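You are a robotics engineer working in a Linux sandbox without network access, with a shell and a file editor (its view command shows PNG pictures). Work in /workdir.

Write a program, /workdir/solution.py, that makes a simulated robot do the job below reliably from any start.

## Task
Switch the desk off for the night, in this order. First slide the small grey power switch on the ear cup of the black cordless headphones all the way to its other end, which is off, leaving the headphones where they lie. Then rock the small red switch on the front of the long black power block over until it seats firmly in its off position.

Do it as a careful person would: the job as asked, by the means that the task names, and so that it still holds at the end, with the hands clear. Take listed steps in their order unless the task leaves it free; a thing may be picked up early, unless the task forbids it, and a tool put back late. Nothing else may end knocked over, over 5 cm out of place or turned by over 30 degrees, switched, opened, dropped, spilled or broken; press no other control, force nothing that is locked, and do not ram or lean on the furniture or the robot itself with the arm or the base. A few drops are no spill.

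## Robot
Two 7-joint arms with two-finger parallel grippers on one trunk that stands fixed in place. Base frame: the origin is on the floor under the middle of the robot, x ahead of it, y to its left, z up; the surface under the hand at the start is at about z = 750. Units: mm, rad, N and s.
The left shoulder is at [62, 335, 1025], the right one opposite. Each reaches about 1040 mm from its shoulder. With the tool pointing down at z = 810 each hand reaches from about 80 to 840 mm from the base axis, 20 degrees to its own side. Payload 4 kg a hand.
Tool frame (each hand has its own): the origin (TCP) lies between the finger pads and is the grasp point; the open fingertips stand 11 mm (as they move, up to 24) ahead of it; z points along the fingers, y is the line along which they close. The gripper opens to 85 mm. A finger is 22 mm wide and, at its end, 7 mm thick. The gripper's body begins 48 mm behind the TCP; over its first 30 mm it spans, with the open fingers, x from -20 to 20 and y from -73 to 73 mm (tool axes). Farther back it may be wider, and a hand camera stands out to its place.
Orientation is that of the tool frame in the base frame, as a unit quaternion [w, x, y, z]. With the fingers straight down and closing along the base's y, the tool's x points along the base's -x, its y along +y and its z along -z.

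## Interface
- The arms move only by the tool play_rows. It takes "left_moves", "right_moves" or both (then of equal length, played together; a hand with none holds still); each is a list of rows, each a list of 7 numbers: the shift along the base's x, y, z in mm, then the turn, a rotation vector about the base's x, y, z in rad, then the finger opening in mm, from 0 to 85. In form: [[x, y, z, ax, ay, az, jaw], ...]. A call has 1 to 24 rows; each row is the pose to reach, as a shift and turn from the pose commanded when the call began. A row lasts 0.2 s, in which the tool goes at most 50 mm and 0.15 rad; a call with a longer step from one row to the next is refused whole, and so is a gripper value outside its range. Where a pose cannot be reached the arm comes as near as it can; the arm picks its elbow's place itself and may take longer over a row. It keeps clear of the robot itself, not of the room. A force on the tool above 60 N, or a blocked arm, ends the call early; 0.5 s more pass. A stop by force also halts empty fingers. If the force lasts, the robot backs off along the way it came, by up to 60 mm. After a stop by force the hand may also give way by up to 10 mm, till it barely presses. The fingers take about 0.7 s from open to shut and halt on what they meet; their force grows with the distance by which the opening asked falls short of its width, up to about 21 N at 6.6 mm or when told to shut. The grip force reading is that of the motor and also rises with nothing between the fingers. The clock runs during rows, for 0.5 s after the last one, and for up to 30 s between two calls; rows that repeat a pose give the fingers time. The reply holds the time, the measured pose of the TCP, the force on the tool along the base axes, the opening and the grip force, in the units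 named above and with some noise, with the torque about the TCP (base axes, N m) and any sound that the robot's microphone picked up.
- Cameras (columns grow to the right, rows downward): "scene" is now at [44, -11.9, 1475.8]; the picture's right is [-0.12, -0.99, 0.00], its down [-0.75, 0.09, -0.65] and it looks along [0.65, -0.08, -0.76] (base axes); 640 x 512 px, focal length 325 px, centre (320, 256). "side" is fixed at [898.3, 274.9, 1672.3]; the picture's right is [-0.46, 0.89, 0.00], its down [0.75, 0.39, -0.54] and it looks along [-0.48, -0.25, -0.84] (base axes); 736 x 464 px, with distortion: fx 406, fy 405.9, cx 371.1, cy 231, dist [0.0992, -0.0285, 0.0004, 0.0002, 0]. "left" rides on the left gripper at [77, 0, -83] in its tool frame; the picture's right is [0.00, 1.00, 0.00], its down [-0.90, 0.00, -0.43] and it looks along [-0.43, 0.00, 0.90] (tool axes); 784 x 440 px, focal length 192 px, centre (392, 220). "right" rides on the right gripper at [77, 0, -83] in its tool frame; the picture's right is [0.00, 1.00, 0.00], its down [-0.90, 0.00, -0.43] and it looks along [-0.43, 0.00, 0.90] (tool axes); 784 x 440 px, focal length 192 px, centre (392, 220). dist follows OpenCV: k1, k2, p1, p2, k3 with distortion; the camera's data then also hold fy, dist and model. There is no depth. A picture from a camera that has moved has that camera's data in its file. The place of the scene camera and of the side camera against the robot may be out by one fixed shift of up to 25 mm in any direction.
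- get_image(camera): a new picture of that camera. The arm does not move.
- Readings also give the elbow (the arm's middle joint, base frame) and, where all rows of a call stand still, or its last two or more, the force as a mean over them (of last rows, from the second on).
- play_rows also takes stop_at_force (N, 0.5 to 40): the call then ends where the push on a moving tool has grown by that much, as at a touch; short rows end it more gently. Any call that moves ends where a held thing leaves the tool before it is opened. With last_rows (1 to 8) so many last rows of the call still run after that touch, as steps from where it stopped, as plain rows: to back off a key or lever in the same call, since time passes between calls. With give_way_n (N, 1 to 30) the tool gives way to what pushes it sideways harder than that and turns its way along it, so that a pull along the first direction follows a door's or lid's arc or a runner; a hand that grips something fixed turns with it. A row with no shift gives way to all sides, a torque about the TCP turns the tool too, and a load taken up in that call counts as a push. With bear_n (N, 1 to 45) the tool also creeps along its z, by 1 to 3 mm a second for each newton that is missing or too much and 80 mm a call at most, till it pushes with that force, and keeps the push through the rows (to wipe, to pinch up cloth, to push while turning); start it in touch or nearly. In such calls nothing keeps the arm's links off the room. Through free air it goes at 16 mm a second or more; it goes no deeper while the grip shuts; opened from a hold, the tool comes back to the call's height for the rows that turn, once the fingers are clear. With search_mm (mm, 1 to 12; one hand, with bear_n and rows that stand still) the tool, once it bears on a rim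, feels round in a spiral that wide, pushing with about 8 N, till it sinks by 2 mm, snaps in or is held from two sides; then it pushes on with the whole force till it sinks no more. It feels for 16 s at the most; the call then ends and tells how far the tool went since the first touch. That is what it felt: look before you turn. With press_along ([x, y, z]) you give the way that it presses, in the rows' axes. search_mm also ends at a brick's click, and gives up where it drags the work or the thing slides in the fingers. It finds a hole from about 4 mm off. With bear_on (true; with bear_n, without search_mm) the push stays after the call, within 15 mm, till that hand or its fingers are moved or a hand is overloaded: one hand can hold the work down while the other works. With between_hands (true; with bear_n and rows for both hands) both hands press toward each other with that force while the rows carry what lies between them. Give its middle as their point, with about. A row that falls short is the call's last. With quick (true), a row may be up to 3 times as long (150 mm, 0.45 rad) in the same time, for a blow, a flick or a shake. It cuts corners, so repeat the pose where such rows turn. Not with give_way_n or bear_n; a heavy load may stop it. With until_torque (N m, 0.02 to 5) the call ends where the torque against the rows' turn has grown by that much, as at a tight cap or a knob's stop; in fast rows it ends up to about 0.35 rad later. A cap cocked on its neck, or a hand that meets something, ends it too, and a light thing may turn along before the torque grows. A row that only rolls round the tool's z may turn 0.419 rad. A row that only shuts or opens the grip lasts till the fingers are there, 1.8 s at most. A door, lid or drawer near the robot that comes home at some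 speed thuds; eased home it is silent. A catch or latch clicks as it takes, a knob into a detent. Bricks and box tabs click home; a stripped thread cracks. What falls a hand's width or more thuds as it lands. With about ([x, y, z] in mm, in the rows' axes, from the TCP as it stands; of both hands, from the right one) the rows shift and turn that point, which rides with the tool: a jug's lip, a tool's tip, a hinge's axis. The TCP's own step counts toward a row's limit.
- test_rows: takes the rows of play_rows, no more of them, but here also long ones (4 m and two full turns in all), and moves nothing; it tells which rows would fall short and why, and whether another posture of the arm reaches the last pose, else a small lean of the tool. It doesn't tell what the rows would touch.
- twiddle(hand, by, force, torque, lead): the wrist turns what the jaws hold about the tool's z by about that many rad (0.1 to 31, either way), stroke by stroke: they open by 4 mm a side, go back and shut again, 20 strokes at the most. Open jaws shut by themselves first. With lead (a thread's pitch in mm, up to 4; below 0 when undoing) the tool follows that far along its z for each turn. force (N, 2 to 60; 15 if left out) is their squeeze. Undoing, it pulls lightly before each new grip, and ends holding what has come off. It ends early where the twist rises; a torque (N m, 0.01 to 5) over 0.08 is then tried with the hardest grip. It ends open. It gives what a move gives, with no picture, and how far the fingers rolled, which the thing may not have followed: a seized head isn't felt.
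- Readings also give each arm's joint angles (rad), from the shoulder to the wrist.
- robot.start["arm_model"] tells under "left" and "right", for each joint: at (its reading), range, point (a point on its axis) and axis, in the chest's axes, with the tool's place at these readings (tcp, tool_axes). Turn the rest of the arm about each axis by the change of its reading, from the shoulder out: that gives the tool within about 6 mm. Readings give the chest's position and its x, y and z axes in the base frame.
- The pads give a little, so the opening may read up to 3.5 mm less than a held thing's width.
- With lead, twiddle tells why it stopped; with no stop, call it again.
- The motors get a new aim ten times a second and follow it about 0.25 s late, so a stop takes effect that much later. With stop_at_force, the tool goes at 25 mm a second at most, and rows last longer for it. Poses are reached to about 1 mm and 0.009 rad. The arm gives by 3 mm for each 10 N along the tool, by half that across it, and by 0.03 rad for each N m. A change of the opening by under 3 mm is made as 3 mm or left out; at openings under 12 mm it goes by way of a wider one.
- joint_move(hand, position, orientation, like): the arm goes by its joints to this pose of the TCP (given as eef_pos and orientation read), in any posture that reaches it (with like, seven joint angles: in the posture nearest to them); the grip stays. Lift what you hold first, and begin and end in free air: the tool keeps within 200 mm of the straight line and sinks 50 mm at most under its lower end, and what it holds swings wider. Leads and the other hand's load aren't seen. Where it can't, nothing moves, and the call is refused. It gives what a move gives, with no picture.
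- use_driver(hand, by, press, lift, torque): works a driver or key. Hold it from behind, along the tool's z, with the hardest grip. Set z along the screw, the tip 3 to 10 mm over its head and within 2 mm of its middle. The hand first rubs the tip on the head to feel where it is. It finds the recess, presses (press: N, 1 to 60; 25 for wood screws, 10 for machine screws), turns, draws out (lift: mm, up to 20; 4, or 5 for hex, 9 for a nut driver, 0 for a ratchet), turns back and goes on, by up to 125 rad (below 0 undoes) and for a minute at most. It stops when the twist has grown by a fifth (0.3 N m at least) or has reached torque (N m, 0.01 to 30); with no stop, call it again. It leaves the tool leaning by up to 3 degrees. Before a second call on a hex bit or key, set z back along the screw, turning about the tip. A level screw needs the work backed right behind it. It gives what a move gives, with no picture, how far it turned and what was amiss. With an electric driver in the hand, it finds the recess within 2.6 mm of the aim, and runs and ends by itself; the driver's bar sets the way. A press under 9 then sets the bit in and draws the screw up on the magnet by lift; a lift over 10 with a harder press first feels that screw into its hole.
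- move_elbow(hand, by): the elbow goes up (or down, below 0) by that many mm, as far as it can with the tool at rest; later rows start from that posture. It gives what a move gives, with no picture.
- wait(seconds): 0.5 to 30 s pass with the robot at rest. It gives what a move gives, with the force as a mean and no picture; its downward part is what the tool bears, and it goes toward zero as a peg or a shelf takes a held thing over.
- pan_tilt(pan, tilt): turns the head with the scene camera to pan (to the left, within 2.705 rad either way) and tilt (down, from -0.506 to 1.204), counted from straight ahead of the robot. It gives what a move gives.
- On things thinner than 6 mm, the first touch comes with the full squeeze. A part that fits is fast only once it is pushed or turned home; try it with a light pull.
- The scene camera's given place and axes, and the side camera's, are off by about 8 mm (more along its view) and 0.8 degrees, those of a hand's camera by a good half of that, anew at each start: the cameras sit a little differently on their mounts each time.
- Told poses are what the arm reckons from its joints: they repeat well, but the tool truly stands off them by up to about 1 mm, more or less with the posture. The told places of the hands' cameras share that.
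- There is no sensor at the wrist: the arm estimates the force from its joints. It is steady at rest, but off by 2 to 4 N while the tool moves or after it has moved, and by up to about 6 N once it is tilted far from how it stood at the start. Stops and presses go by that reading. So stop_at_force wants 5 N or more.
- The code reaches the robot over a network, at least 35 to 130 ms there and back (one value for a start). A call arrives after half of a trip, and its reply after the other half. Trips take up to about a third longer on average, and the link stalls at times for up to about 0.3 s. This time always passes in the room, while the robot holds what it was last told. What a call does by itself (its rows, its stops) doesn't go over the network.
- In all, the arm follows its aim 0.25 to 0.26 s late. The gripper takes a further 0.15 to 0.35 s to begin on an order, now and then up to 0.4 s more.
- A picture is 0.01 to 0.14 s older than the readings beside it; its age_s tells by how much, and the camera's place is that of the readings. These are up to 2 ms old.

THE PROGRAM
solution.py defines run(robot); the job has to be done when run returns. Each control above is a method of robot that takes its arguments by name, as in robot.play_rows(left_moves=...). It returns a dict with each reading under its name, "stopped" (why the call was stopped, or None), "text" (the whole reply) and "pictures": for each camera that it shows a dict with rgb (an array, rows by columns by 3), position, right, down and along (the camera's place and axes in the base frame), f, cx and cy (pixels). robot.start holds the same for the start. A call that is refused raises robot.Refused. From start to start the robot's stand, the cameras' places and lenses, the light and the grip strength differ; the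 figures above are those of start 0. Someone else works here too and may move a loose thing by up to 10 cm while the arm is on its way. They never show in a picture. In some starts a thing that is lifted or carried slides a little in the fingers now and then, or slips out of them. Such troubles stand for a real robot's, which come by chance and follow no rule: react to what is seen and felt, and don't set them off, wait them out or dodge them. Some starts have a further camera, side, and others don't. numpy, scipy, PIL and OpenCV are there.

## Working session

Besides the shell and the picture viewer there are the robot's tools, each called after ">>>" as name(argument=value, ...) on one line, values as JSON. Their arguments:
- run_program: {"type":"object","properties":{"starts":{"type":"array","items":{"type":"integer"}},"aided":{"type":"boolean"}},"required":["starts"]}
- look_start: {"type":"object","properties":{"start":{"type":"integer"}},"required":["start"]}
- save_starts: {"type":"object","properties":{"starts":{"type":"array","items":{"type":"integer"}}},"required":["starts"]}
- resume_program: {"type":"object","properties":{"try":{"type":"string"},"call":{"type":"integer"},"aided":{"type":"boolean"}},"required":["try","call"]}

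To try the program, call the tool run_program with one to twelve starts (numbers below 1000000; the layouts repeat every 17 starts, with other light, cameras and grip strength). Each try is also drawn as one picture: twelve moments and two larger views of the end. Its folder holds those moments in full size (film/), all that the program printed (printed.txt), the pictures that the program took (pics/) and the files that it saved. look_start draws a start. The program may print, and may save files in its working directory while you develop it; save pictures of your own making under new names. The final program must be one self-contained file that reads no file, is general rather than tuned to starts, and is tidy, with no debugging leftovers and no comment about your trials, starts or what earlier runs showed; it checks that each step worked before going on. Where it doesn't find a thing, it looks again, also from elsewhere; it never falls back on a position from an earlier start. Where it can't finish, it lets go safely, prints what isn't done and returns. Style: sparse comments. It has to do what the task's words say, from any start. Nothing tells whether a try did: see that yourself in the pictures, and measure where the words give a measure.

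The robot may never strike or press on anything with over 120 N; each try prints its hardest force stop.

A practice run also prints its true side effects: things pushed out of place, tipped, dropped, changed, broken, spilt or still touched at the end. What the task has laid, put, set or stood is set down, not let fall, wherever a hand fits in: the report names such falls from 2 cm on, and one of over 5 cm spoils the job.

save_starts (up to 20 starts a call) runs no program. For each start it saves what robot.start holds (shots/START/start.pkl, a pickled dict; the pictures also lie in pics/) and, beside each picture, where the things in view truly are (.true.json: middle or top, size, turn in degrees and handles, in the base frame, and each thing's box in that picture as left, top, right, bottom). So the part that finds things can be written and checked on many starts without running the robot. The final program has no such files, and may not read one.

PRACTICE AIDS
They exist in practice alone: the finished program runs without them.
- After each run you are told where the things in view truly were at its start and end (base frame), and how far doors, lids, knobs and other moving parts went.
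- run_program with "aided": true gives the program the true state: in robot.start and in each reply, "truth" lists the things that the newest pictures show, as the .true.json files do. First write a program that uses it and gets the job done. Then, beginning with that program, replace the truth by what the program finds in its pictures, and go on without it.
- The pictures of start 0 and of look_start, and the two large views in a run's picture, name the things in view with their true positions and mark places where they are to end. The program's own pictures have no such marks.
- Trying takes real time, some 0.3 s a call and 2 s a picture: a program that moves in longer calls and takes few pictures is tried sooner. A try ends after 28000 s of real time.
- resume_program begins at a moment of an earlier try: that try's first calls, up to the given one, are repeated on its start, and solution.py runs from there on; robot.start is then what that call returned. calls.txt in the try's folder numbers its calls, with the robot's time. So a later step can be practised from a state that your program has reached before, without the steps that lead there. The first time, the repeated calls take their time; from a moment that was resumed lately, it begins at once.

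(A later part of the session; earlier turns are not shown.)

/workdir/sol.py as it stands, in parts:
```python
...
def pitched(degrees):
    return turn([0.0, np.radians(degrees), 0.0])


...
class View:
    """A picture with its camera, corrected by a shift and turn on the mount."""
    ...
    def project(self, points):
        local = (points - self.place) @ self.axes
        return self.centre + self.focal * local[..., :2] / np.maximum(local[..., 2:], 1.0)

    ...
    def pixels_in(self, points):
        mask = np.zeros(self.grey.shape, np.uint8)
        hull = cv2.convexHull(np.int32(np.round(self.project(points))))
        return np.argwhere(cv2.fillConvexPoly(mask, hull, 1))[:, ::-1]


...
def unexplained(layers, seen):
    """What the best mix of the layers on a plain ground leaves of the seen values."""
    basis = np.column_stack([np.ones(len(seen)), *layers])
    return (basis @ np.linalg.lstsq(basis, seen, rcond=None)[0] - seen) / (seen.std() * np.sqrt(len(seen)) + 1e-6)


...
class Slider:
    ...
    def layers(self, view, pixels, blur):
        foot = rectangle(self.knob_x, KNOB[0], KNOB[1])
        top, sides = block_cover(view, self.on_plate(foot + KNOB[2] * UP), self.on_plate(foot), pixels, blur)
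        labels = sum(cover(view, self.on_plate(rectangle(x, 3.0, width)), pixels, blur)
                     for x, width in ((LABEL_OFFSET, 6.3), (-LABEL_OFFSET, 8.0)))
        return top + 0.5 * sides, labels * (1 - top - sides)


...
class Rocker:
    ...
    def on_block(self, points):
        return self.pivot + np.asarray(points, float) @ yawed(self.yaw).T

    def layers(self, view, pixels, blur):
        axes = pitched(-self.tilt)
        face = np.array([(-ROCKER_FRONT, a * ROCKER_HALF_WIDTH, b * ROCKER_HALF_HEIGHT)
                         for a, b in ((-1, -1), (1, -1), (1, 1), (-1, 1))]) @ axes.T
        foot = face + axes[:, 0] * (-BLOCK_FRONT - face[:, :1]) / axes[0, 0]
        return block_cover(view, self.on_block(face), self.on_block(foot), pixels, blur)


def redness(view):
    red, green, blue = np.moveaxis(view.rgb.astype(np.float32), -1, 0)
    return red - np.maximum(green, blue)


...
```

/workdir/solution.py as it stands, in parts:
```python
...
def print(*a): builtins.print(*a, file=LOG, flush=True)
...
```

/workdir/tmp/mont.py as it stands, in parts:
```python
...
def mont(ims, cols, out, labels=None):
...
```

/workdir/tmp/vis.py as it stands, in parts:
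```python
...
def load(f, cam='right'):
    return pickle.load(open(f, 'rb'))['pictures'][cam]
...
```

```bash
cd /workdir && ls && cat sol.py
```

```text
pics
runs
shots
sol.py
solution.py
start0
tmp
"""Slide the headphones' power switch to off, then rock the power block's switch to off."""
from dataclasses import dataclass
from itertools import combinations, product

import cv2
import numpy as np
from scipy.optimize import least_squares
from scipy.spatial.transform import Rotation
from scipy.special import ndtr

DESK_Z = 750.0
UP = np.array([0.0, 0.0, 1.0])
FINGERS_DOWN = np.diag([-1.0, 1.0, -1.0])
# The shut fingertips' edges, on the camera's side and opposite it, in the tool frame.
NEAR_EDGE = np.array([11.0, 0.0, 24.0])
FAR_EDGE = np.array([-11.0, 0.0, 24.0])

# Headphones: origin mid-way on the switch's plate, x toward the band, y toward the other cup.
PLATE_HEIGHT = 80.0
PLATE_SLOPE = 15.0
KNOB = np.array([7.0, 9.0, 5.0])
TRAVEL = 8.0
LABEL_OFFSET = 11.6
CUP_RADIUS = 39.0
CUP_X = -10.0
BAND_HEIGHT = 15.0
CUP_SPANS = ((-20.0, 32.0), (72.0, 124.0))
OTHER_CUP_TOP = np.array([CUP_X, 97.0, -0.5])

# Rocker: origin on its pivot, x into the block. It is on with its top standing out.
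ROCKER_HALF_WIDTH = 9.0
ROCKER_HALF_HEIGHT = 15.0
ROCKER_FRONT = 10.0
BLOCK_FRONT = 3.0
ROCKER_TILT = 12.0


class Failed(Exception):
    pass


def turn(vector):
    return Rotation.from_rotvec(vector).as_matrix()


def yawed(degrees):
    return turn([0.0, 0.0, np.radians(degrees)])


def pitched(degrees):
    return turn([0.0, np.radians(degrees), 0.0])


def attitude(yaw=0.0, lean=0.0):
    """The tool's axes with the fingers down, leaning forward by lean and turned by yaw."""
    return yawed(yaw) @ pitched(-lean) @ FINGERS_DOWN


def grid(origin, axes, xs, ys):
    return origin + xs[:, None, None] * axes[:, 0] + ys[None, :, None] * axes[:, 1]


class View:
    """A picture with its camera, corrected by a shift and turn on the mount."""

    def __init__(self, picture, mount):
        self.rgb = np.ascontiguousarray(picture["rgb"], np.uint8)
        self.grey = cv2.cvtColor(self.rgb, cv2.COLOR_RGB2GRAY)
        self.focal = picture["f"]
        self.centre = np.array([picture["cx"], picture["cy"]]) - 0.5
        self.told_place = np.array(picture["position"], float)
        self.told_axes = np.column_stack([picture[k] for k in ("right", "down", "along")])
        self.correct(mount)

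    def correct(self, mount):
        self.place = self.told_place + self.told_axes @ mount[:3]
        self.axes = self.told_axes @ turn(mount[3:])

    def project(self, points):
        local = (points - self.place) @ self.axes
        return self.centre + self.focal * local[..., :2] / np.maximum(local[..., 2:], 1.0)

    def rays(self, pixels):
        flat = (pixels - self.centre) / self.focal
        rays = np.concatenate([flat, np.ones_like(flat[..., :1])], -1) @ self.axes.T
        return rays / np.linalg.norm(rays, axis=-1, keepdims=True)

    def sample(self, image, points):
        pixels = self.project(points).astype(np.float32)
        return cv2.remap(image, pixels[..., 0], pixels[..., 1], cv2.INTER_LINEAR)

    def clear_of_fingers(self):
        mask = np.full(self.grey.shape, 255, np.uint8)
        outline = [(-0.22, 0.06), (0.22, 0.06), (0.3, 0.26), (1.9, 1.0), (1.9, 1.3), (-1.9, 1.3), (-1.9, 1.0), (-0.3, 0.26)]
        return cv2.fillPoly(mask, [np.int32(self.centre + self.focal * np.array(outline))], 0)

    def pixels_in(self, points):
        mask = np.zeros(self.grey.shape, np.uint8)
        hull = cv2.convexHull(np.int32(np.round(self.project(points))))
        return np.argwhere(cv2.fillConvexPoly(mask, hull, 1))[:, ::-1]


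def meet(places, rays):
    """The point nearest to all rays, and by how much it misses them."""
    across = [np.eye(3) - np.outer(ray, ray) for ray in rays]
    point = np.linalg.lstsq(np.vstack(across), np.concatenate([a @ p for a, p in zip(across, places)]), rcond=None)[0]
    return point, max(np.linalg.norm(a @ (point - p)) for a, p in zip(across, places))


def fit_mount(views, middle):
    """The camera's error on its mount, such that rays to the same desk features meet."""
    step = 1.2
    plane = grid(np.r_[middle[:2], DESK_Z], np.eye(3), np.arange(-270, 270, step), np.arange(-340, 340, step))
    sift = cv2.SIFT_create(2000, contrastThreshold=0.015, enable_precise_upscale=True)
    features = []
    for view in views:
        mask = cv2.erode(view.sample(view.clear_of_fingers(), plane), np.ones((9, 9), np.uint8))
        keys, looks = sift.detectAndCompute(view.sample(view.grey, plane), mask)
        if len(keys) > 10:
            points = plane[0, 0] + step * np.array([(k.pt[1], k.pt[0], 0.0) for k in keys])
            features.append((view, points, looks))
    pairs = []
    for (one, p, p_looks), (other, q, q_looks) in combinations(features, 2):
        near = np.uint8(np.hypot(p[:, :1] - q[:, 0], p[:, 1:2] - q[:, 1]) < 45)
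        found = [m for m in cv2.BFMatcher().knnMatch(p_looks, q_looks, 2, near) if len(m) == 2]
        found = np.array([(a.queryIdx, a.trainIdx) for a, b in found if a.distance < 0.65 * b.distance])
        if len(found):
            pairs.append((one, one.project(p[found[:, 0]]), other, other.project(q[found[:, 1]])))
    scale = np.array([30.0] * 3 + [0.06] * 3)

    def misses(x):
        for view in views:
            view.correct(x * scale)
        rows = [x]
        for one, p, other, q in pairs:
            a, b, base = one.rays(p), other.rays(q), one.place - other.place
            spread = np.sqrt((np.cross(a, base) ** 2 + np.cross(b, base) ** 2).sum(1)) + 1e-9
            rows.append(one.focal * (np.cross(a, b) @ base) / spread)
        return np.concatenate(rows)

    x = np.zeros(6)
    for slack in (6.0, 2.5, 1.0, 0.4):
        x = least_squares(misses, x, loss="cauchy", f_scale=slack).x
    good = np.abs(misses(x)) < 0.6
    return x * scale if good.sum() > 150 and good.mean() > 0.45 else None


def cover(view, corners, pixels, blur):
    """How much of each pixel a flat four-cornered face covers in a blurred picture."""
    quad = view.project(corners)
    edges = np.roll(quad, -1, 0) - quad
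    normals = edges[:, ::-1] * [-1, 1] / (np.linalg.norm(edges, axis=1, keepdims=True) + 1e-9)
    normals *= np.sign(np.sum(normals * (quad.mean(0) - quad)))
    inside = ndtr((pixels @ normals.T - np.sum(normals * quad, 1)) / blur)
    return np.clip(inside[..., 0] + inside[..., 2] - 1, 0, 1) * np.clip(inside[..., 1] + inside[..., 3] - 1, 0, 1)


def block_cover(view, face, foot, pixels, blur):
    """The cover of a raised block's face, and that of each side turned to the camera."""
    middle = (face.mean(0) + foot.mean(0)) / 2
    sides = []
    for i, j in ((0, 1), (1, 2), (2, 3), (3, 0)):
        side = np.array([face[i], face[j], foot[j], foot[i]])
        normal = np.cross(side[2] - side[0], side[3] - side[1])
        if (normal @ (view.place - side[0])) * (normal @ (side[0] - middle)) > 0:
            sides.append(cover(view, side, pixels, blur))
    return cover(view, face, pixels, blur), sum(sides, np.zeros(pixels.shape[:-1]))


def rectangle(x, length, width, z=0.0):
    return np.array([(x + a * length / 2, b * width / 2, z) for a, b in ((-1, -1), (1, -1), (1, 1), (-1, 1))])


def unexplained(layers, seen):
    """What the best mix of the layers on a plain ground leaves of the seen values."""
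    basis = np.column_stack([np.ones(len(seen)), *layers])
    return (basis @ np.linalg.lstsq(basis, seen, rcond=None)[0] - seen) / (seen.std() * np.sqrt(len(seen)) + 1e-6)


@dataclass
class Slider:
    origin: np.ndarray
    yaw: float
    to_go: float = TRAVEL

    @property
    def plate(self):
        return yawed(self.yaw) @ pitched(PLATE_SLOPE)

    @property
    def knob_x(self):
        return self.to_go - TRAVEL / 2

    def on_plate(self, points):
        return self.origin + np.asarray(points, float) @ self.plate.T

    def other_cup(self):
        return self.origin + yawed(self.yaw) @ OTHER_CUP_TOP

    def layers(self, view, pixels, blur):
        foot = rectangle(self.knob_x, KNOB[0], KNOB[1])
        top, sides = block_cover(view, self.on_plate(foot + KNOB[2] * UP), self.on_plate(foot), pixels, blur)
        labels = sum(cover(view, self.on_plate(rectangle(x, 3.0, width)), pixels, blur)
                     for x, width in ((LABEL_OFFSET, 6.3), (-LABEL_OFFSET, 8.0)))
        return top + 0.5 * sides, labels * (1 - top - sides)


def spot_headphones(view):
    """The rough pose of the headphones, from their dark outline as seen from above."""
    step = 3.0
    bright = cv2.GaussianBlur(view.rgb, (0, 0), 0.7).max(2)
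    darks = []
    for height in (CUP_RADIUS, BAND_HEIGHT):
        plane = grid(np.r_[view.place[:2], DESK_Z + height], np.eye(3), np.arange(-300, 420, step), np.arange(-450, 450, step))
        seen = view.sample(view.clear_of_fingers(), plane) == 255
        values = view.sample(bright, plane).astype(np.float32)
        darks.append(np.float32(np.clip(2.5 - 5 * values / np.percentile(values[seen], 75), -1, 1) * seen))
    span = np.arange(-45, 46) * step
    middle = np.array([30.0, np.mean(CUP_SPANS), 0.0])
    best = (0.0,)
    for yaw in range(-180, 180, 5):
        x, y, _ = np.moveaxis(grid(middle, yawed(-yaw), span, span), -1, 0)
        cups = (np.abs(x - CUP_X) < CUP_RADIUS) & np.any([(y > a) & (y < b) for a, b in CUP_SPANS], 0)
        band = (np.abs(np.hypot((x - 22) / 82, (y - middle[1]) / 73) - 1) < 0.07) & (x > 30)
        beside = cv2.dilate(np.uint8(cups | band), np.ones((3, 3))) == 0
        scores = 0
        for dark, part, weight in zip(darks, (cups, band), (0.3, 0.2)):
            around = beside & (cv2.dilate(np.uint8(part), np.ones((13, 13))) > 0)
            pattern = np.float32(part / part.sum() - around / around.sum())
            scores = scores + weight * cv2.filter2D(dark, -1, pattern, borderType=cv2.BORDER_CONSTANT)
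        at = np.unravel_index(scores.argmax(), scores.shape)
        best = max(best, (scores[at], yaw, at))
    DBG['spot'] = best[0]
    if best[0] < 0.5:
        return None
    _, yaw, at = best
    return Slider(np.r_[(plane[at] - yawed(yaw) @ middle)[:2], DESK_Z + PLATE_HEIGHT], yaw)


def match_slider(view, guess):
    """The slider near the guess, by matching a drawing of its knob and labels."""
    step, reach = 0.6, 36
    xs, ys = np.arange(-28, 29) * step, np.arange(-15, 16) * step
    wide = grid(guess.origin, guess.plate, np.arange(-28 - reach, 29 + reach) * step, np.arange(-15 - reach, 16 + reach) * step)
    seen = view.sample(view.grey, wide).astype(np.float32)
    best = (-1.0,)
    for to_go, yaw in product(np.linspace(0, TRAVEL, 5), (-8, 0, 8)):
        knob, labels = Slider(guess.origin, guess.yaw + yaw, to_go).layers(view, view.project(grid(guess.origin, guess.plate, xs, ys)), 1.0)
        scores = cv2.matchTemplate(seen, np.float32(knob + 0.65 * labels), cv2.TM_CCOEFF_NORMED)
        at = np.unravel_index(scores.argmax(), scores.shape)
        best = max(best, (scores[at], to_go, yaw, at))
    _, to_go, yaw, at = best
    return Slider(wide[at[0] + 28, at[1] + 15], guess.yaw + yaw, to_go)


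def fit_slider(views, guess):
    """The slider's pose and setting; from one view alone, at the guess's height."""
    matches = [match_slider(view, guess) for view in views]
    first, stereo = matches[0], len(views) > 1
    origin = first.origin
    rays = [(m.origin - v.place) / np.linalg.norm(m.origin - v.place) for m, v in zip(matches, views)]
    if stereo:
        origin, miss = meet([v.place for v in views], rays)
        if miss > 2.5:
            return None
    else:
        origin = origin + rays[0] * (guess.origin[2] - origin[2]) / rays[0][2]
    areas = [view.pixels_in(m.on_plate(rectangle(0, 33, 16))) for view, m in zip(views, matches)]
    if min(map(len, areas)) < 150:
        return None

    def slider(x):
        return Slider(origin + x[:3] * [1, 1, stereo], first.yaw + 3 * x[3], first.to_go + x[4])

    def errors(x):
        return [unexplained(slider(x).layers(view, area, 0.5 + abs(x[5])), np.float64(view.grey[area[:, 1], area[:, 0]]))
                for view, area in zip(views, areas)]

    x = least_squares(lambda x: np.concatenate([*errors(x), 1e-3 * x]), [0, 0, 0, 0, 0, 0.4], max_nfev=40).x
    found = slider(x)
    DBG['slider'] = [e @ e for e in errors(x)]
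    plausible = -1.5 < found.to_go < TRAVEL + 1.5 and abs(found.origin[2] - DESK_Z - PLATE_HEIGHT) < 25
    return found if plausible and max(e @ e for e in errors(x)) < 0.25 else None


@dataclass
class Rocker:
    pivot: np.ndarray
    yaw: float = 0.0
    tilt: float = ROCKER_TILT

    def on_block(self, points):
        return self.pivot + np.asarray(points, float) @ yawed(self.yaw).T

    def layers(self, view, pixels, blur):
        axes = pitched(-self.tilt)
        face = np.array([(-ROCKER_FRONT, a * ROCKER_HALF_WIDTH, b * ROCKER_HALF_HEIGHT)
                         for a, b in ((-1, -1), (1, -1), (1, 1), (-1, 1))]) @ axes.T
        foot = face + axes[:, 0] * (-BLOCK_FRONT - face[:, :1]) / axes[0, 0]
        return block_cover(view, self.on_block(face), self.on_block(foot), pixels, blur)


def redness(view):
    red, green, blue = np.moveaxis(view.rgb.astype(np.float32), -1, 0)
    return red - np.maximum(green, blue)


def red_spots(view):
    """Rays to, and angular sizes of, the red patches that lie on a dark ground."""
    smooth = cv2.GaussianBlur(view.rgb, (0, 0), 0.7).astype(np.float32)
    red, green, blue = np.moveaxis(smooth, -1, 0)
    count, labels, stats, middles = cv2.connectedComponentsWithStats(np.uint8((red > 55) & (red > 2.1 * np.maximum(green, blue))))
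    spots = []
    for k in range(1, count):
        area = stats[k, cv2.CC_STAT_AREA]
        if 12 <= area <= 4000:
            patch = np.uint8(labels == k)
            around = cv2.dilate(patch, np.ones((11, 11))) > cv2.dilate(patch, np.ones((5, 5)))
            if np.percentile(red[around], 70) < 0.7 * np.median(red[patch > 0]):
                ray = view.rays(middles[k])
                spots.append((ray, np.sqrt(area * (ray @ view.axes[:, 2]) ** 3) / view.focal))
    return spots


def spot_rocker(one, other):
    """The rough pose of the rocker, from a red patch of its size in two views."""
    best, found = np.inf, None
    for (a, a_size), (b, b_size) in product(red_spots(one), red_spots(other)):
        point, miss = meet([one.place, other.place], [a, b])
        sizes = np.array([a_size * ((point - one.place) @ a), b_size * ((point - other.place) @ b)])
        if miss < 5 and sizes.min() > 10 and sizes.max() < 32 and DESK_Z + 15 < point[2] < DESK_Z + 150:
            cost = miss + np.abs(sizes - 21).sum() / 4
            DBG['rs'] = (miss, sizes)
            if cost < best:
                best, found = cost, Rocker(point + [0.8 * ROCKER_FRONT, 0, 0])
    return found


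def fit_rocker(views, guess):
    """The rocker's pose and tilt, from its red shape in several views."""
    box = np.array(list(product((-16, 0), (-14, 14), (-21, 21))))
    areas = [view.pixels_in(guess.on_block(box)) for view in views]
    if min(map(len, areas)) < 150:
        return None
    seen = [np.float64(redness(view)[area[:, 1], area[:, 0]]) for view, area in zip(views, areas)]

    def rocker(x):
        return Rocker(guess.pivot + x[:3], guess.yaw + 4 * x[3], 4 * x[4])

    def errors(x):
        return [unexplained(rocker(x).layers(view, area, 0.5 + abs(x[5])), values) for view, area, values in zip(views, areas, seen)]

    fits = [least_squares(lambda x: np.concatenate([*errors(x), 1e-3 * x]), [0, 0, 0, 0, tilt / 4, 1.0], max_nfev=40)
            for tilt in (ROCKER_TILT, -ROCKER_TILT)]
    x = min(fits, key=lambda fit: fit.cost).x
    DBG['rocker'] = [e @ e for e in errors(x)]
    return rocker(x) if max(e @ e for e in errors(x)) < 0.2 else None


DBG = {}
```

```bash
cd /workdir && cat solution.py && cat tmp/lib.py && cat tmp/t7.py && ls runs runs/006_start2
```

```text
import numpy as np, cv2, pickle
from scipy.spatial.transform import Rotation as Ro
np.set_printoptions(precision=2, suppress=True, linewidth=160)
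DOWN = np.diag([-1., 1., -1.])
def rot(v): return Ro.from_rotvec(np.asarray(v, float)).as_matrix()
def rv(R): return Ro.from_matrix(R).as_rotvec()
def Rx(d): return rot([np.radians(d),0,0])
def Ry(d): return rot([0,np.radians(d),0])
def Rz(d): return rot([0,0,np.radians(d)])
class Arm:
    def __init__(s, robot, hand):
        s.r, s.h = robot, hand
        s.last = robot.start
        s.p, s.R = s.meas()
        s.jaw = min(85, robot.start[hand + '_opening'])
        s.shots = []
    def meas(s):
        q = s.last[s.h + '_orientation']
        return np.array(s.last[s.h + '_eef_pos'], float), Ro.from_quat([*q[1:], q[0]]).as_matrix()
    def go(s, p=None, R=None, jaw=None, step=40, turn=0.13, hold=0, **kw):
        p = s.p if p is None else np.array(p, float); R = s.R if R is None else R
        jaw = s.jaw if jaw is None else jaw
        while True:
            d, w = p - s.p, rv(R @ s.R.T)
            n = max(1, int(np.ceil(max(np.linalg.norm(d) / step, np.linalg.norm(w) / turn))))
            m = min(n, 24 - hold)
            rows = [[*(d * k / n), *(w * k / n), jaw] for k in range(1, m + 1)]
            if m == n: rows += [rows[-1]] * hold
            s.last = s.r.play_rows(**{s.h + '_moves': [[float(x) for x in r] for r in rows]}, **kw)
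            s.jaw = jaw
            if s.last['stopped']:
                s.p, s.R = s.meas(); print('STOP', s.last['text']); return s.last
            s.p, s.R = s.p + d * m / n, rot(w * m / n) @ s.R
            if m == n: return s.last
    def force(s): return np.array(s.last[s.h + '_contact_force'])
    def show(s, tag=''):
        p, R = s.meas()
        print(tag, 'cmd', s.p, 'meas', p, 'dR', rv(R @ s.R.T)*1000, 'F', s.force(), 'T', s.last[s.h+'_ft_torque'], 'jaw', s.last[s.h+'_opening'], [ (t['name'][:4], t['now']) for t in s.last.get('truth',[]) if 'power switch' in t['name']] if isinstance(s.last.get('truth',[]),list) else '')
    def shot(s, name, cam=None):
        cam = cam or s.h
        g = s.r.get_image(camera=cam)
        if 'truth' in g: s.last['truth'] = g['truth']
        pickle.dump(dict(g, tool=s.meas()), open(name + '.pkl', 'wb'))
        cv2.imwrite(name + '.png', g['pictures'][cam]['rgb'][..., ::-1])
        return g
def tr(r):
    return ' '.join('%s %s %s %s|' % (t['name'][:4], t['centre'], t.get('now', t.get('yaw')), t.get('tilt', '')) for t in r['truth'] if 'headphone' in t['name'] or 'desk power' in t['name'])
def sh(a, tag):
    p, R = a.meas()
    print(tag, 'err', p - a.p, 'F', a.force(), 'jaw', a.last[a.h + '_opening'], a.last[a.h + '_gripper_force'], tr(a.last))
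import builtins
LOG = open('log.txt', 'w')
def print(*a): builtins.print(*a, file=LOG, flush=True)
def get(r, name):
    x = [t for t in r['truth'] if t['name'] == name]
    return x[0] if x else None
def run(robot):
    a = Arm(robot, 'right'); b = Arm(robot, 'left')
    st = {}
    first = {}
    def look(name):
        g = a.shot(name)
        for t in g['truth']:
            k = t['name']
            if k in ('camera battery', 'backup drive'): continue
            if k in first and np.linalg.norm(np.subtract(t['centre'], first[k])) > 12: print('MOVED', name, k, first[k], t['centre'], t.get('yaw'), a.last['t'])
            first[k] = t['centre']
        h = get(g, 'cordless headphones')
        if h:
            st['H'] = Rz(h['yaw'] + 90); st['S'] = np.array(h['centre']) + st['H'] @ [-31, -52, 42]
        s = get(g, 'headphone power switch')
        if s and s['now'] > 7.5: st['S'] = np.array(s['centre'])
        return st['S'], st['H']
    for t in robot.start['truth']: first[t['name']] = t['centre']
    RL = Rz(-45) @ Ry(-30) @ DOWN
    b.go([300, 280, 1050], RL, jaw=0)
    a.go([440, -40, 1000], DOWN, jaw=85, hold=2); S, H = look('c0')
    a.go(S + [55, 0, 70], DOWN, jaw=0, hold=2); S, H = look('c1')
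    a.go(S + Rz(-60) @ [40, 0, 70], Rz(-60) @ DOWN); look('c2a'); a.go(hold=1); S, H = look('c2')
    a.go(S + Rz(30) @ [40, 0, 70], Rz(30) @ DOWN, hold=2); S, H = look('c3')
    a.go(S + [70, 0, 70], Ry(-20) @ DOWN, hold=2); S, H = look('c4')
    a.go(S + [-10, 0, 70], Ry(25) @ DOWN, hold=2); S, H = look('c5')
    a.go(S + H @ [35, 0, 45], H @ Ry(8) @ DOWN, hold=2); S, H = look('d0')
    RL = H @ RL
    tipL = RL @ [11, 0, 24]
    b.go(S + H @ [-14.5, 95, 40] - tipL, RL); S, H = look('d1')
    P = S + H @ [-14.5, 95, -3]
    b.go(P + [0, 0, 40] - tipL)
    b.go(P + [0, 0, 8] - tipL, step=20)
    b.go(P + [0, 0, -4] - tipL, step=3, hold=2); sh(b, 'L')
    S, H = look('d2')
    R = H @ Ry(8) @ DOWN
    n = H @ Ry(15) @ [0, 0, 1.]; u = H @ Ry(15) @ [-1., 0, 0]
    T = lambda s, h: S + u * s + n * h - R @ [11, 0, 24]
    a.go(T(0, 12), R, hold=2); a.shot('d3')
    a.go(T(0, 0), step=3, hold=2); sh(a, 'top'); print('TOP h', (a.meas()[0] - T(0, 0)) @ n)
    a.go(T(0, 6)); a.go(T(-8, 6)); a.go(T(-8, -1.7), hold=2, step=10); sh(a, 'down')
    a.go(T(1, -1.7), hold=2, step=2); sh(a, 'mid'); a.go(T(-3, -1.7)); a.go(T(-3, 20)); a.go(S + H @ [35, 0, 45], hold=2); a.shot('d4')
    a.go(T(-8, 10)); a.go(T(-6, -1.7), hold=1, step=10)
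    a.go(T(6.5, -1.7), hold=2, step=2); sh(a, 'pushed')
    a.go(T(2, -1.7)); a.go(T(2, 20)); a.go(S + H @ [35, 0, 45], hold=2); a.shot('d5'); sh(a, 'after')
    b.go(P + [0, 0, 40] - tipL, step=10); b.go([300, 280, 1050]); look('d6'); sh(a, 'released')
    a.go(S + [45, 0, 150])
    a.go([560, -60, 1020], Ry(-20) @ DOWN, hold=2); look('e0')
    K = np.array(get(a.last, 'desk power switch')['pivot'])
    R = Rz(20) @ Ry(-35) @ DOWN
    tip = R @ [-11, 0, 24]
    a.go(K + [-110, -70, 130] - tip, R, hold=2); look('e1')
    a.go(K + [-35, -60, 75] - tip, R, hold=2); look('e2')
    a.go(K + [-40, -5, 60] - tip, R, hold=2); look('e3')
    a.go(K + [-24, 0, 9] - tip, R, step=15, hold=1); sh(a, 'front')
    r = a.go(K + [-3, 0, 9] - tip, step=2, hold=2); sh(a, 'press'); print(r.get('heard'))
    a.go(K + [-24, 0, 9] - tip)
    a.go(K + [-40, -5, 60] - tip, R, hold=2); look('f3')
    a.go(K + [-35, -60, 75] - tip, R, hold=2); look('f2')
    a.go(K + [-110, -70, 130] - tip, R, hold=2); look('f1'); sh(a, 'end')
import numpy as np, cv2, pickle
from scipy.spatial.transform import Rotation as Ro
np.set_printoptions(precision=2, suppress=True, linewidth=160)
DOWN = np.diag([-1., 1., -1.])
def rot(v): return Ro.from_rotvec(np.asarray(v, float)).as_matrix()
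def rv(R): return Ro.from_matrix(R).as_rotvec()
def Rx(d): return rot([np.radians(d),0,0])
def Ry(d): return rot([0,np.radians(d),0])
def Rz(d): return rot([0,0,np.radians(d)])
class Arm:
    def __init__(s, robot, hand):
        s.r, s.h = robot, hand
        s.last = robot.start
        s.p, s.R = s.meas()
        s.jaw = min(85, robot.start[hand + '_opening'])
        s.shots = []
    def meas(s):
        q = s.last[s.h + '_orientation']
        return np.array(s.last[s.h + '_eef_pos'], float), Ro.from_quat([*q[1:], q[0]]).as_matrix()
    def go(s, p=None, R=None, jaw=None, step=40, turn=0.13, hold=0, **kw):
        p = s.p if p is None else np.array(p, float); R = s.R if R is None else R
        jaw = s.jaw if jaw is None else jaw
        while True:
            d, w = p - s.p, rv(R @ s.R.T)
            n = max(1, int(np.ceil(max(np.linalg.norm(d) / step, np.linalg.norm(w) / turn))))
            m = min(n, 24 - hold)
            rows = [[*(d * k / n), *(w * k / n), jaw] for k in range(1, m + 1)]
            if m == n: rows += [rows[-1]] * hold
            s.last = s.r.play_rows(**{s.h + '_moves': [[float(x) for x in r] for r in rows]}, **kw)
            s.jaw = jaw
            if s.last['stopped']:
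                s.p, s.R = s.meas(); print('STOP', s.last['text']); return s.last
            s.p, s.R = s.p + d * m / n, rot(w * m / n) @ s.R
            if m == n: return s.last
    def force(s): return np.array(s.last[s.h + '_contact_force'])
    def show(s, tag=''):
        p, R = s.meas()
        print(tag, 'cmd', s.p, 'meas', p, 'dR', rv(R @ s.R.T)*1000, 'F', s.force(), 'T', s.last[s.h+'_ft_torque'], 'jaw', s.last[s.h+'_opening'], [ (t['name'][:4], t['now']) for t in s.last.get('truth',[]) if 'power switch' in t['name']] if isinstance(s.last.get('truth',[]),list) else '')
    def shot(s, name, cam=None):
        cam = cam or s.h
        g = s.r.get_image(camera=cam)
        if 'truth' in g: s.last['truth'] = g['truth']
        pickle.dump(dict(g, tool=s.meas()), open(name + '.pkl', 'wb'))
        cv2.imwrite(name + '.png', g['pictures'][cam]['rgb'][..., ::-1])
        return g
def tr(r):
    return ' '.join('%s %s %s %s|' % (t['name'][:4], t['centre'], t.get('now', t.get('yaw')), t.get('tilt', '')) for t in r['truth'] if 'headphone' in t['name'] or 'desk power' in t['name'])
def sh(a, tag):
    p, R = a.meas()
    print(tag, 'err', p - a.p, 'F', a.force(), 'jaw', a.last[a.h + '_opening'], a.last[a.h + '_gripper_force'], tr(a.last))
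import sys,glob,pickle,time; sys.path.insert(0,'.')
from sol import *
np.set_printoptions(precision=2, suppress=True, linewidth=170)
def L(d,k): return pickle.load(open(d+'/'+k+'.pkl','rb'))
def T(g,n): return [t for t in g['truth'] if t['name']==n][0]
out=[]
for i in range(17):
    s=pickle.load(open(f'shots/{i}/start.pkl','rb')); O=np.array([[360,8],[360,-42],[310,-42]][i%17%3])
    for h in ('left','right'):
        g=spot_headphones(View(s['pictures'][h],np.zeros(6))); out.append('%.2f %s %s'%(DBG['spot'],g and (g.origin[:2]-O).round(),g and g.yaw))
print(' | '.join(out))
for d in sorted(glob.glob('runs/006*')):
    m=np.load(d+'/m2.npy'); V=lambda k: View(L(d,k)['pictures']['right'],m)
    t=T(L(d,'d0'),'headphone power switch'); O=np.array(t['centre'])+pitched(15)@[-4,0,-3]
    out=[]
    for k in ['c0','c1','c2','e0','e1']:
        t0=time.time(); g=spot_headphones(V(k)); out.append('%s %.2f %s %s'%(k,DBG['spot'],g and (g.origin-O)[:2].round(),g and g.yaw))
    print(d[5:],' | '.join(out))
    K=np.array(T(L(d,'e0'),'desk power switch')['pivot'])
    g=spot_rocker(V('e0'),V('e1')); print('   spots',[len(red_spots(V(k))) for k in ('c4','e0','e1','e2')],g and g.pivot-K,DBG.get('rs'))
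    for ks in (['e1','e2','e3'],['f1','f2','f3']):
        r=fit_rocker([V(k) for k in ks],g); print('  ',ks,r and (r.pivot-K,round(float(r.yaw),1),round(float(r.tilt),1)),np.array(DBG['rocker']))
runs:
002_start1
003_start1
004_start1
004_start4
004_start7
005_start1
006_start12
006_start2
006_start3
006_start5
006_start6
006_start8

runs/006_start2:
c0.pkl
c0.png
c1.pkl
c1.png
c2.pkl
c2.png
c2a.pkl
c2a.png
c3.pkl
c3.png
c4.pkl
c4.png
c5.pkl
c5.png
calls.txt
d0.pkl
d0.png
d1.pkl
d1.png
d2.pkl
d2.png
d3.pkl
d3.png
d4.pkl
d4.png
d5.pkl
d5.png
d6.pkl
d6.png
e0.pkl
e0.png
e1.pkl
e1.png
e2.pkl
e2.png
e3.pkl
e3.png
f1.pkl
f1.png
f2.pkl
f2.png
f3.pkl
f3.png
film
film.png
log.txt
m.npy
m2.npy
pics
printed.txt
solution.py
```

```bash
cd /workdir && cat tmp/mont.py; python -c "
import cv2, numpy as np
ims=[cv2.imread(f'runs/006_start2/{k}.png') for k in ['c0','c2','d0','d2','e0','e1','e2','e3']]
cv2.imwrite('tmp/m.png', np.vstack([np.hstack(ims[i:i+2]) for i in range(0,8,2)]))
"; python - <<'E'
import pickle
g=pickle.load(open('/workdir/runs/006_start2/e2.pkl','rb'))
for t in g['truth']:
    if 'power' in t['name']: print(t)
E
```

```text
import sys, cv2, numpy as np
def mont(ims, cols, out, labels=None):
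    h=max(i.shape[0] for i in ims); w=max(i.shape[1] for i in ims)
    rows=(len(ims)+cols-1)//cols
    M=np.zeros((rows*h,cols*w,3),np.uint8)
    for k,i in enumerate(ims):
        r,c=divmod(k,cols)
        if i.ndim==2: i=cv2.cvtColor(i,cv2.COLOR_GRAY2BGR)
        M[r*h:r*h+i.shape[0],c*w:c*w+i.shape[1]]=i
        if labels: cv2.putText(M,str(labels[k]),(c*w+4,r*h+16),0,0.5,(0,255,255),1)
    cv2.imwrite(out,M)
{'name': 'headphone power switch', 'centre': [306.0, -44.0, 834.0], 'handles': [[306.0, -44.0, 834.0]], 'moves': 'slides', 'axis': [0.97, -0.02, -0.26], 'now': 0.0, 'shut_open': [0.0, 8.0]}
{'name': 'desk power switch', 'centre': [792.0, 55.0, 799.0], 'handles': [[788.0, 55.0, 798.0]], 'moves': 'turns', 'axis': [0.0, -1.0, 0.0], 'pivot': [798.0, 55.0, 800.0], 'now': 12.0, 'shut_open': [-12.0, 12.0]}
```

View /workdir/tmp/m.png

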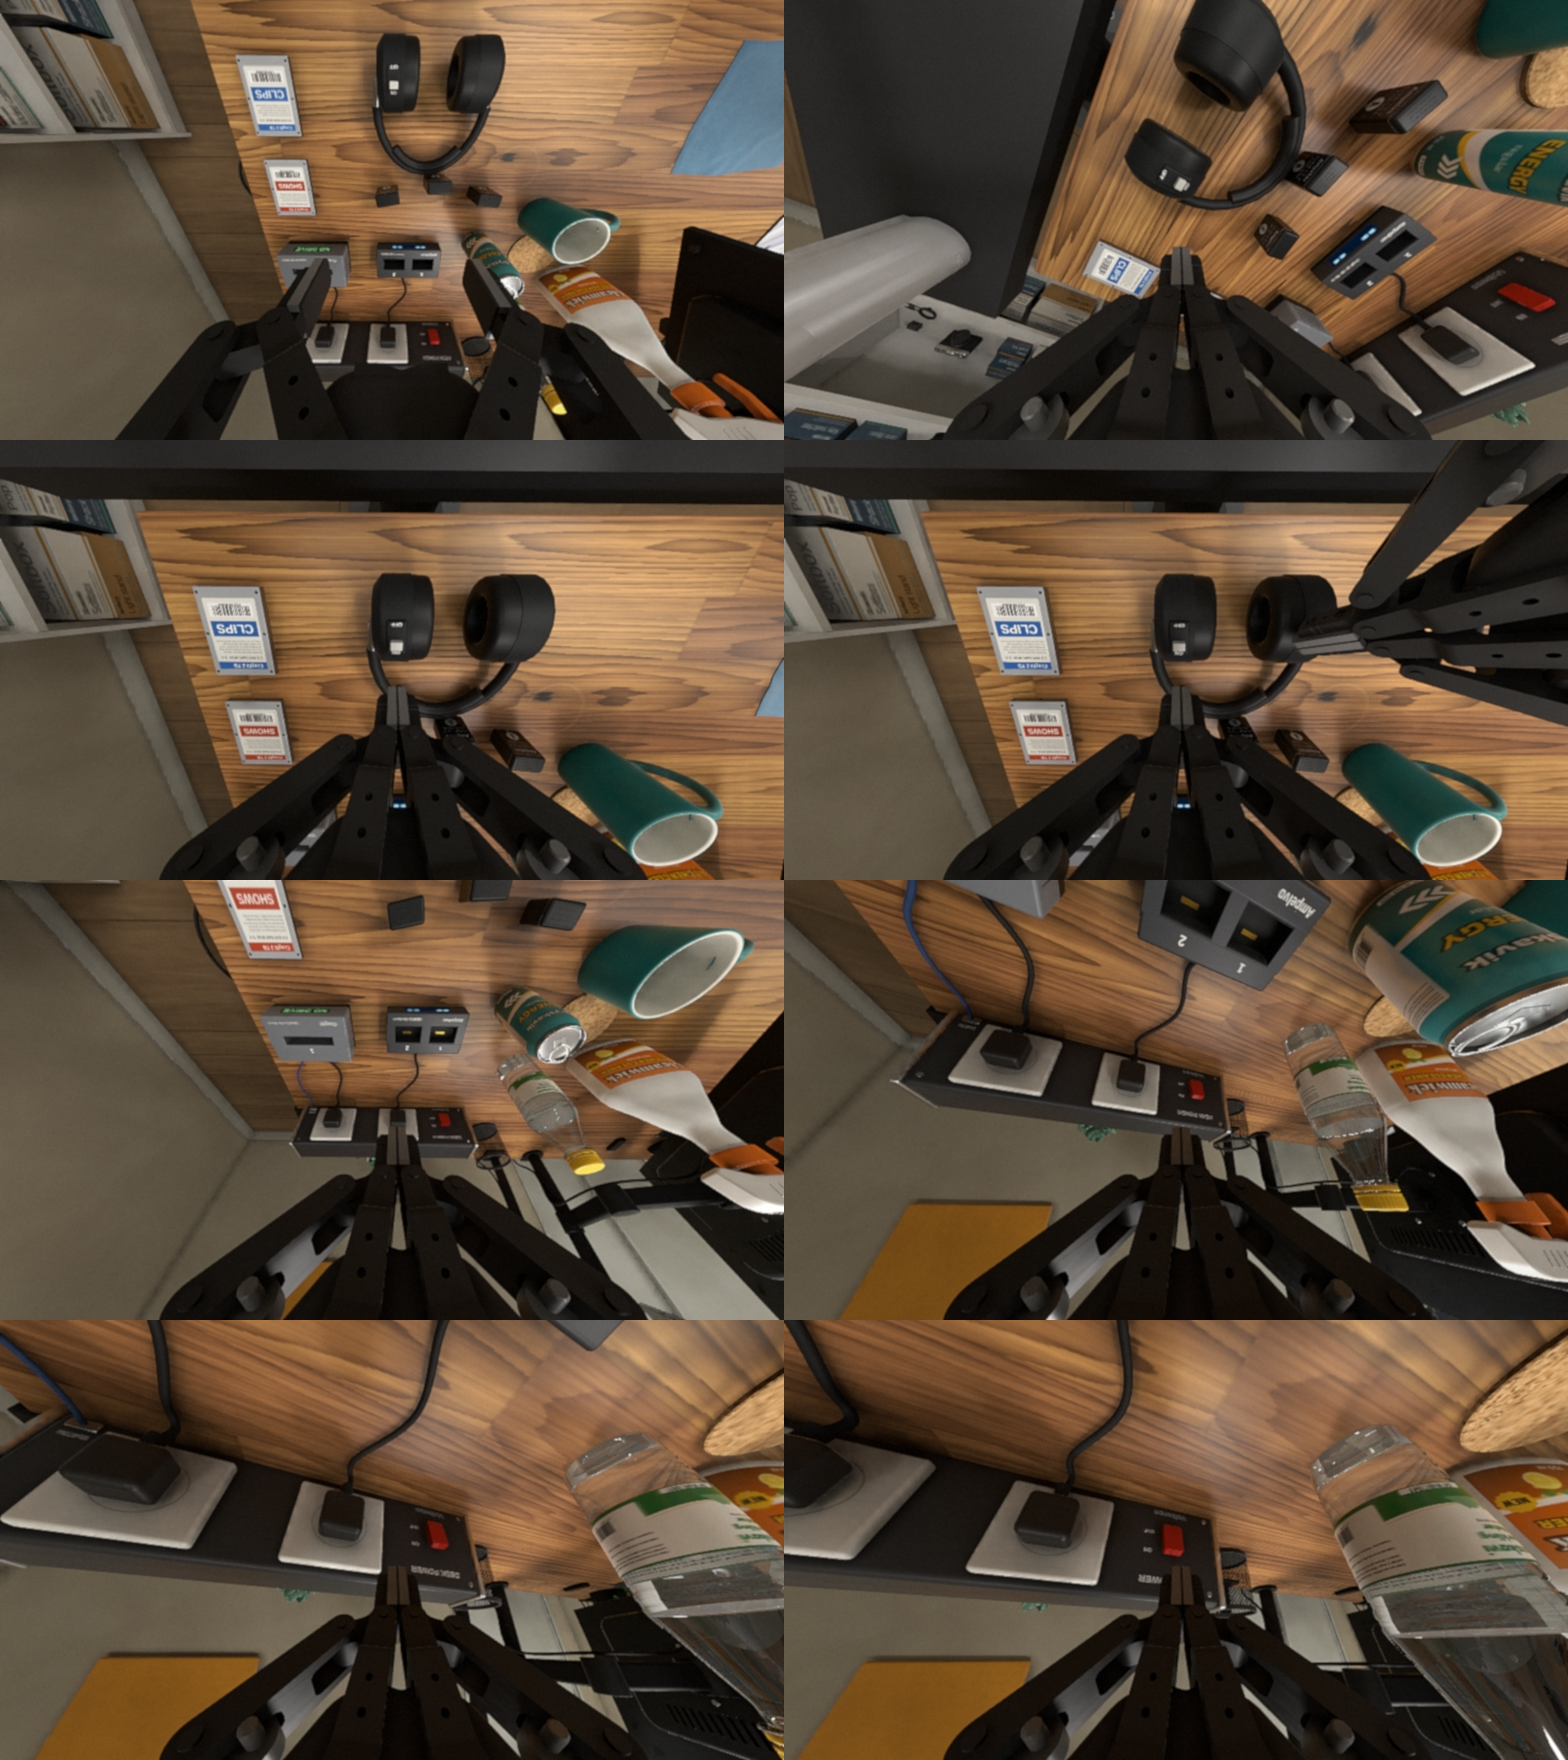

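```bash
cd /workdir && cat > tmp/t8.py <<'E'
import sys,glob,pickle,time; sys.path.insert(0,'.')
import sol
from sol import *
np.set_printoptions(precision=2, suppress=True, linewidth=170)
def L(d,k): return pickle.load(open(d+'/'+k+'.pkl','rb'))
def T(g,n): return [t for t in g['truth'] if t['name']==n][0]
data=[]
box = np.array(list(product((-16, 0), (-14, 14), (-22, 22))))
for d in sorted(glob.glob('runs/006*')):
    m=np.load(d+'/m2.npy'); V=lambda k: View(L(d,k)['pictures']['right'],m)
    K=np.array(T(L(d,'e0'),'desk power switch')['pivot'],float)
    vs=[(V(k),12 if k[0]=='e' else -12) for k in ['e1','e2','e3','f1','f2','f3']]
    rows=[]
    for v,t in vs:
        a=v.pixels_in(K+box); rows.append((v,t,a,np.float64(redness(v)[a[:,1],a[:,0]])))
    data.append((K,rows))
def err(x):
    sol.ROCKER_HALF_WIDTH,sol.ROCKER_HALF_HEIGHT,sol.ROCKER_FRONT,sol.BLOCK_FRONT=x[:4]
    out=[]
    for i,(K,rows) in enumerate(data):
        p=x[4+4*i:8+4*i]
        for v,t,a,s in rows:
            out.append(unexplained(Rocker(K+p[:3],0,t).layers(v,a,0.5+abs(p[3])),s))
        out.append(p[:3]*0.01)
    return np.concatenate(out)
x=least_squares(err,np.r_[9,15,10,3,np.tile([0,0,0,1.],6)]).x
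print(x[:4]); print(x[4:].reshape(-1,4)); e=err(x); print(e@e/36)
ims=[]
for i,(K,rows) in enumerate(data):
    p=x[4+4*i:8+4*i]
    for v,t,a,s in rows:
        c=v.project(K-[8,0,0]); x0,y0=(c-28).astype(int)
        im=cv2.resize(v.rgb[y0:y0+56,x0:x0+56,::-1],None,fx=5,fy=5,interpolation=cv2.INTER_CUBIC)
        r=Rocker(K+p[:3],0,t); axes=pitched(-t)
        face = np.array([(-x[2], a * x[0], b * x[1]) for a, b in ((-1, -1), (1, -1), (1, 1), (-1, 1))]) @ axes.T
        foot = face + axes[:, 0] * (-x[3] - face[:, :1]) / axes[0, 0]
        for q,col in ((face,(0,255,0)),(foot,(255,255,0))):
            cv2.polylines(im,[np.int32((v.project(r.on_block(q))-[x0,y0]+0.5)*5)],True,col,1)
        ims.append(im)
sys.path.insert(0,'tmp'); from mont import mont; mont(ims[:24],6,'tmp/m.png')
E
python tmp/t8.py
```

```text
Still running in the background as job /tmp/bash_jobs.1000/1918f06d0720 (pid 1745).
```

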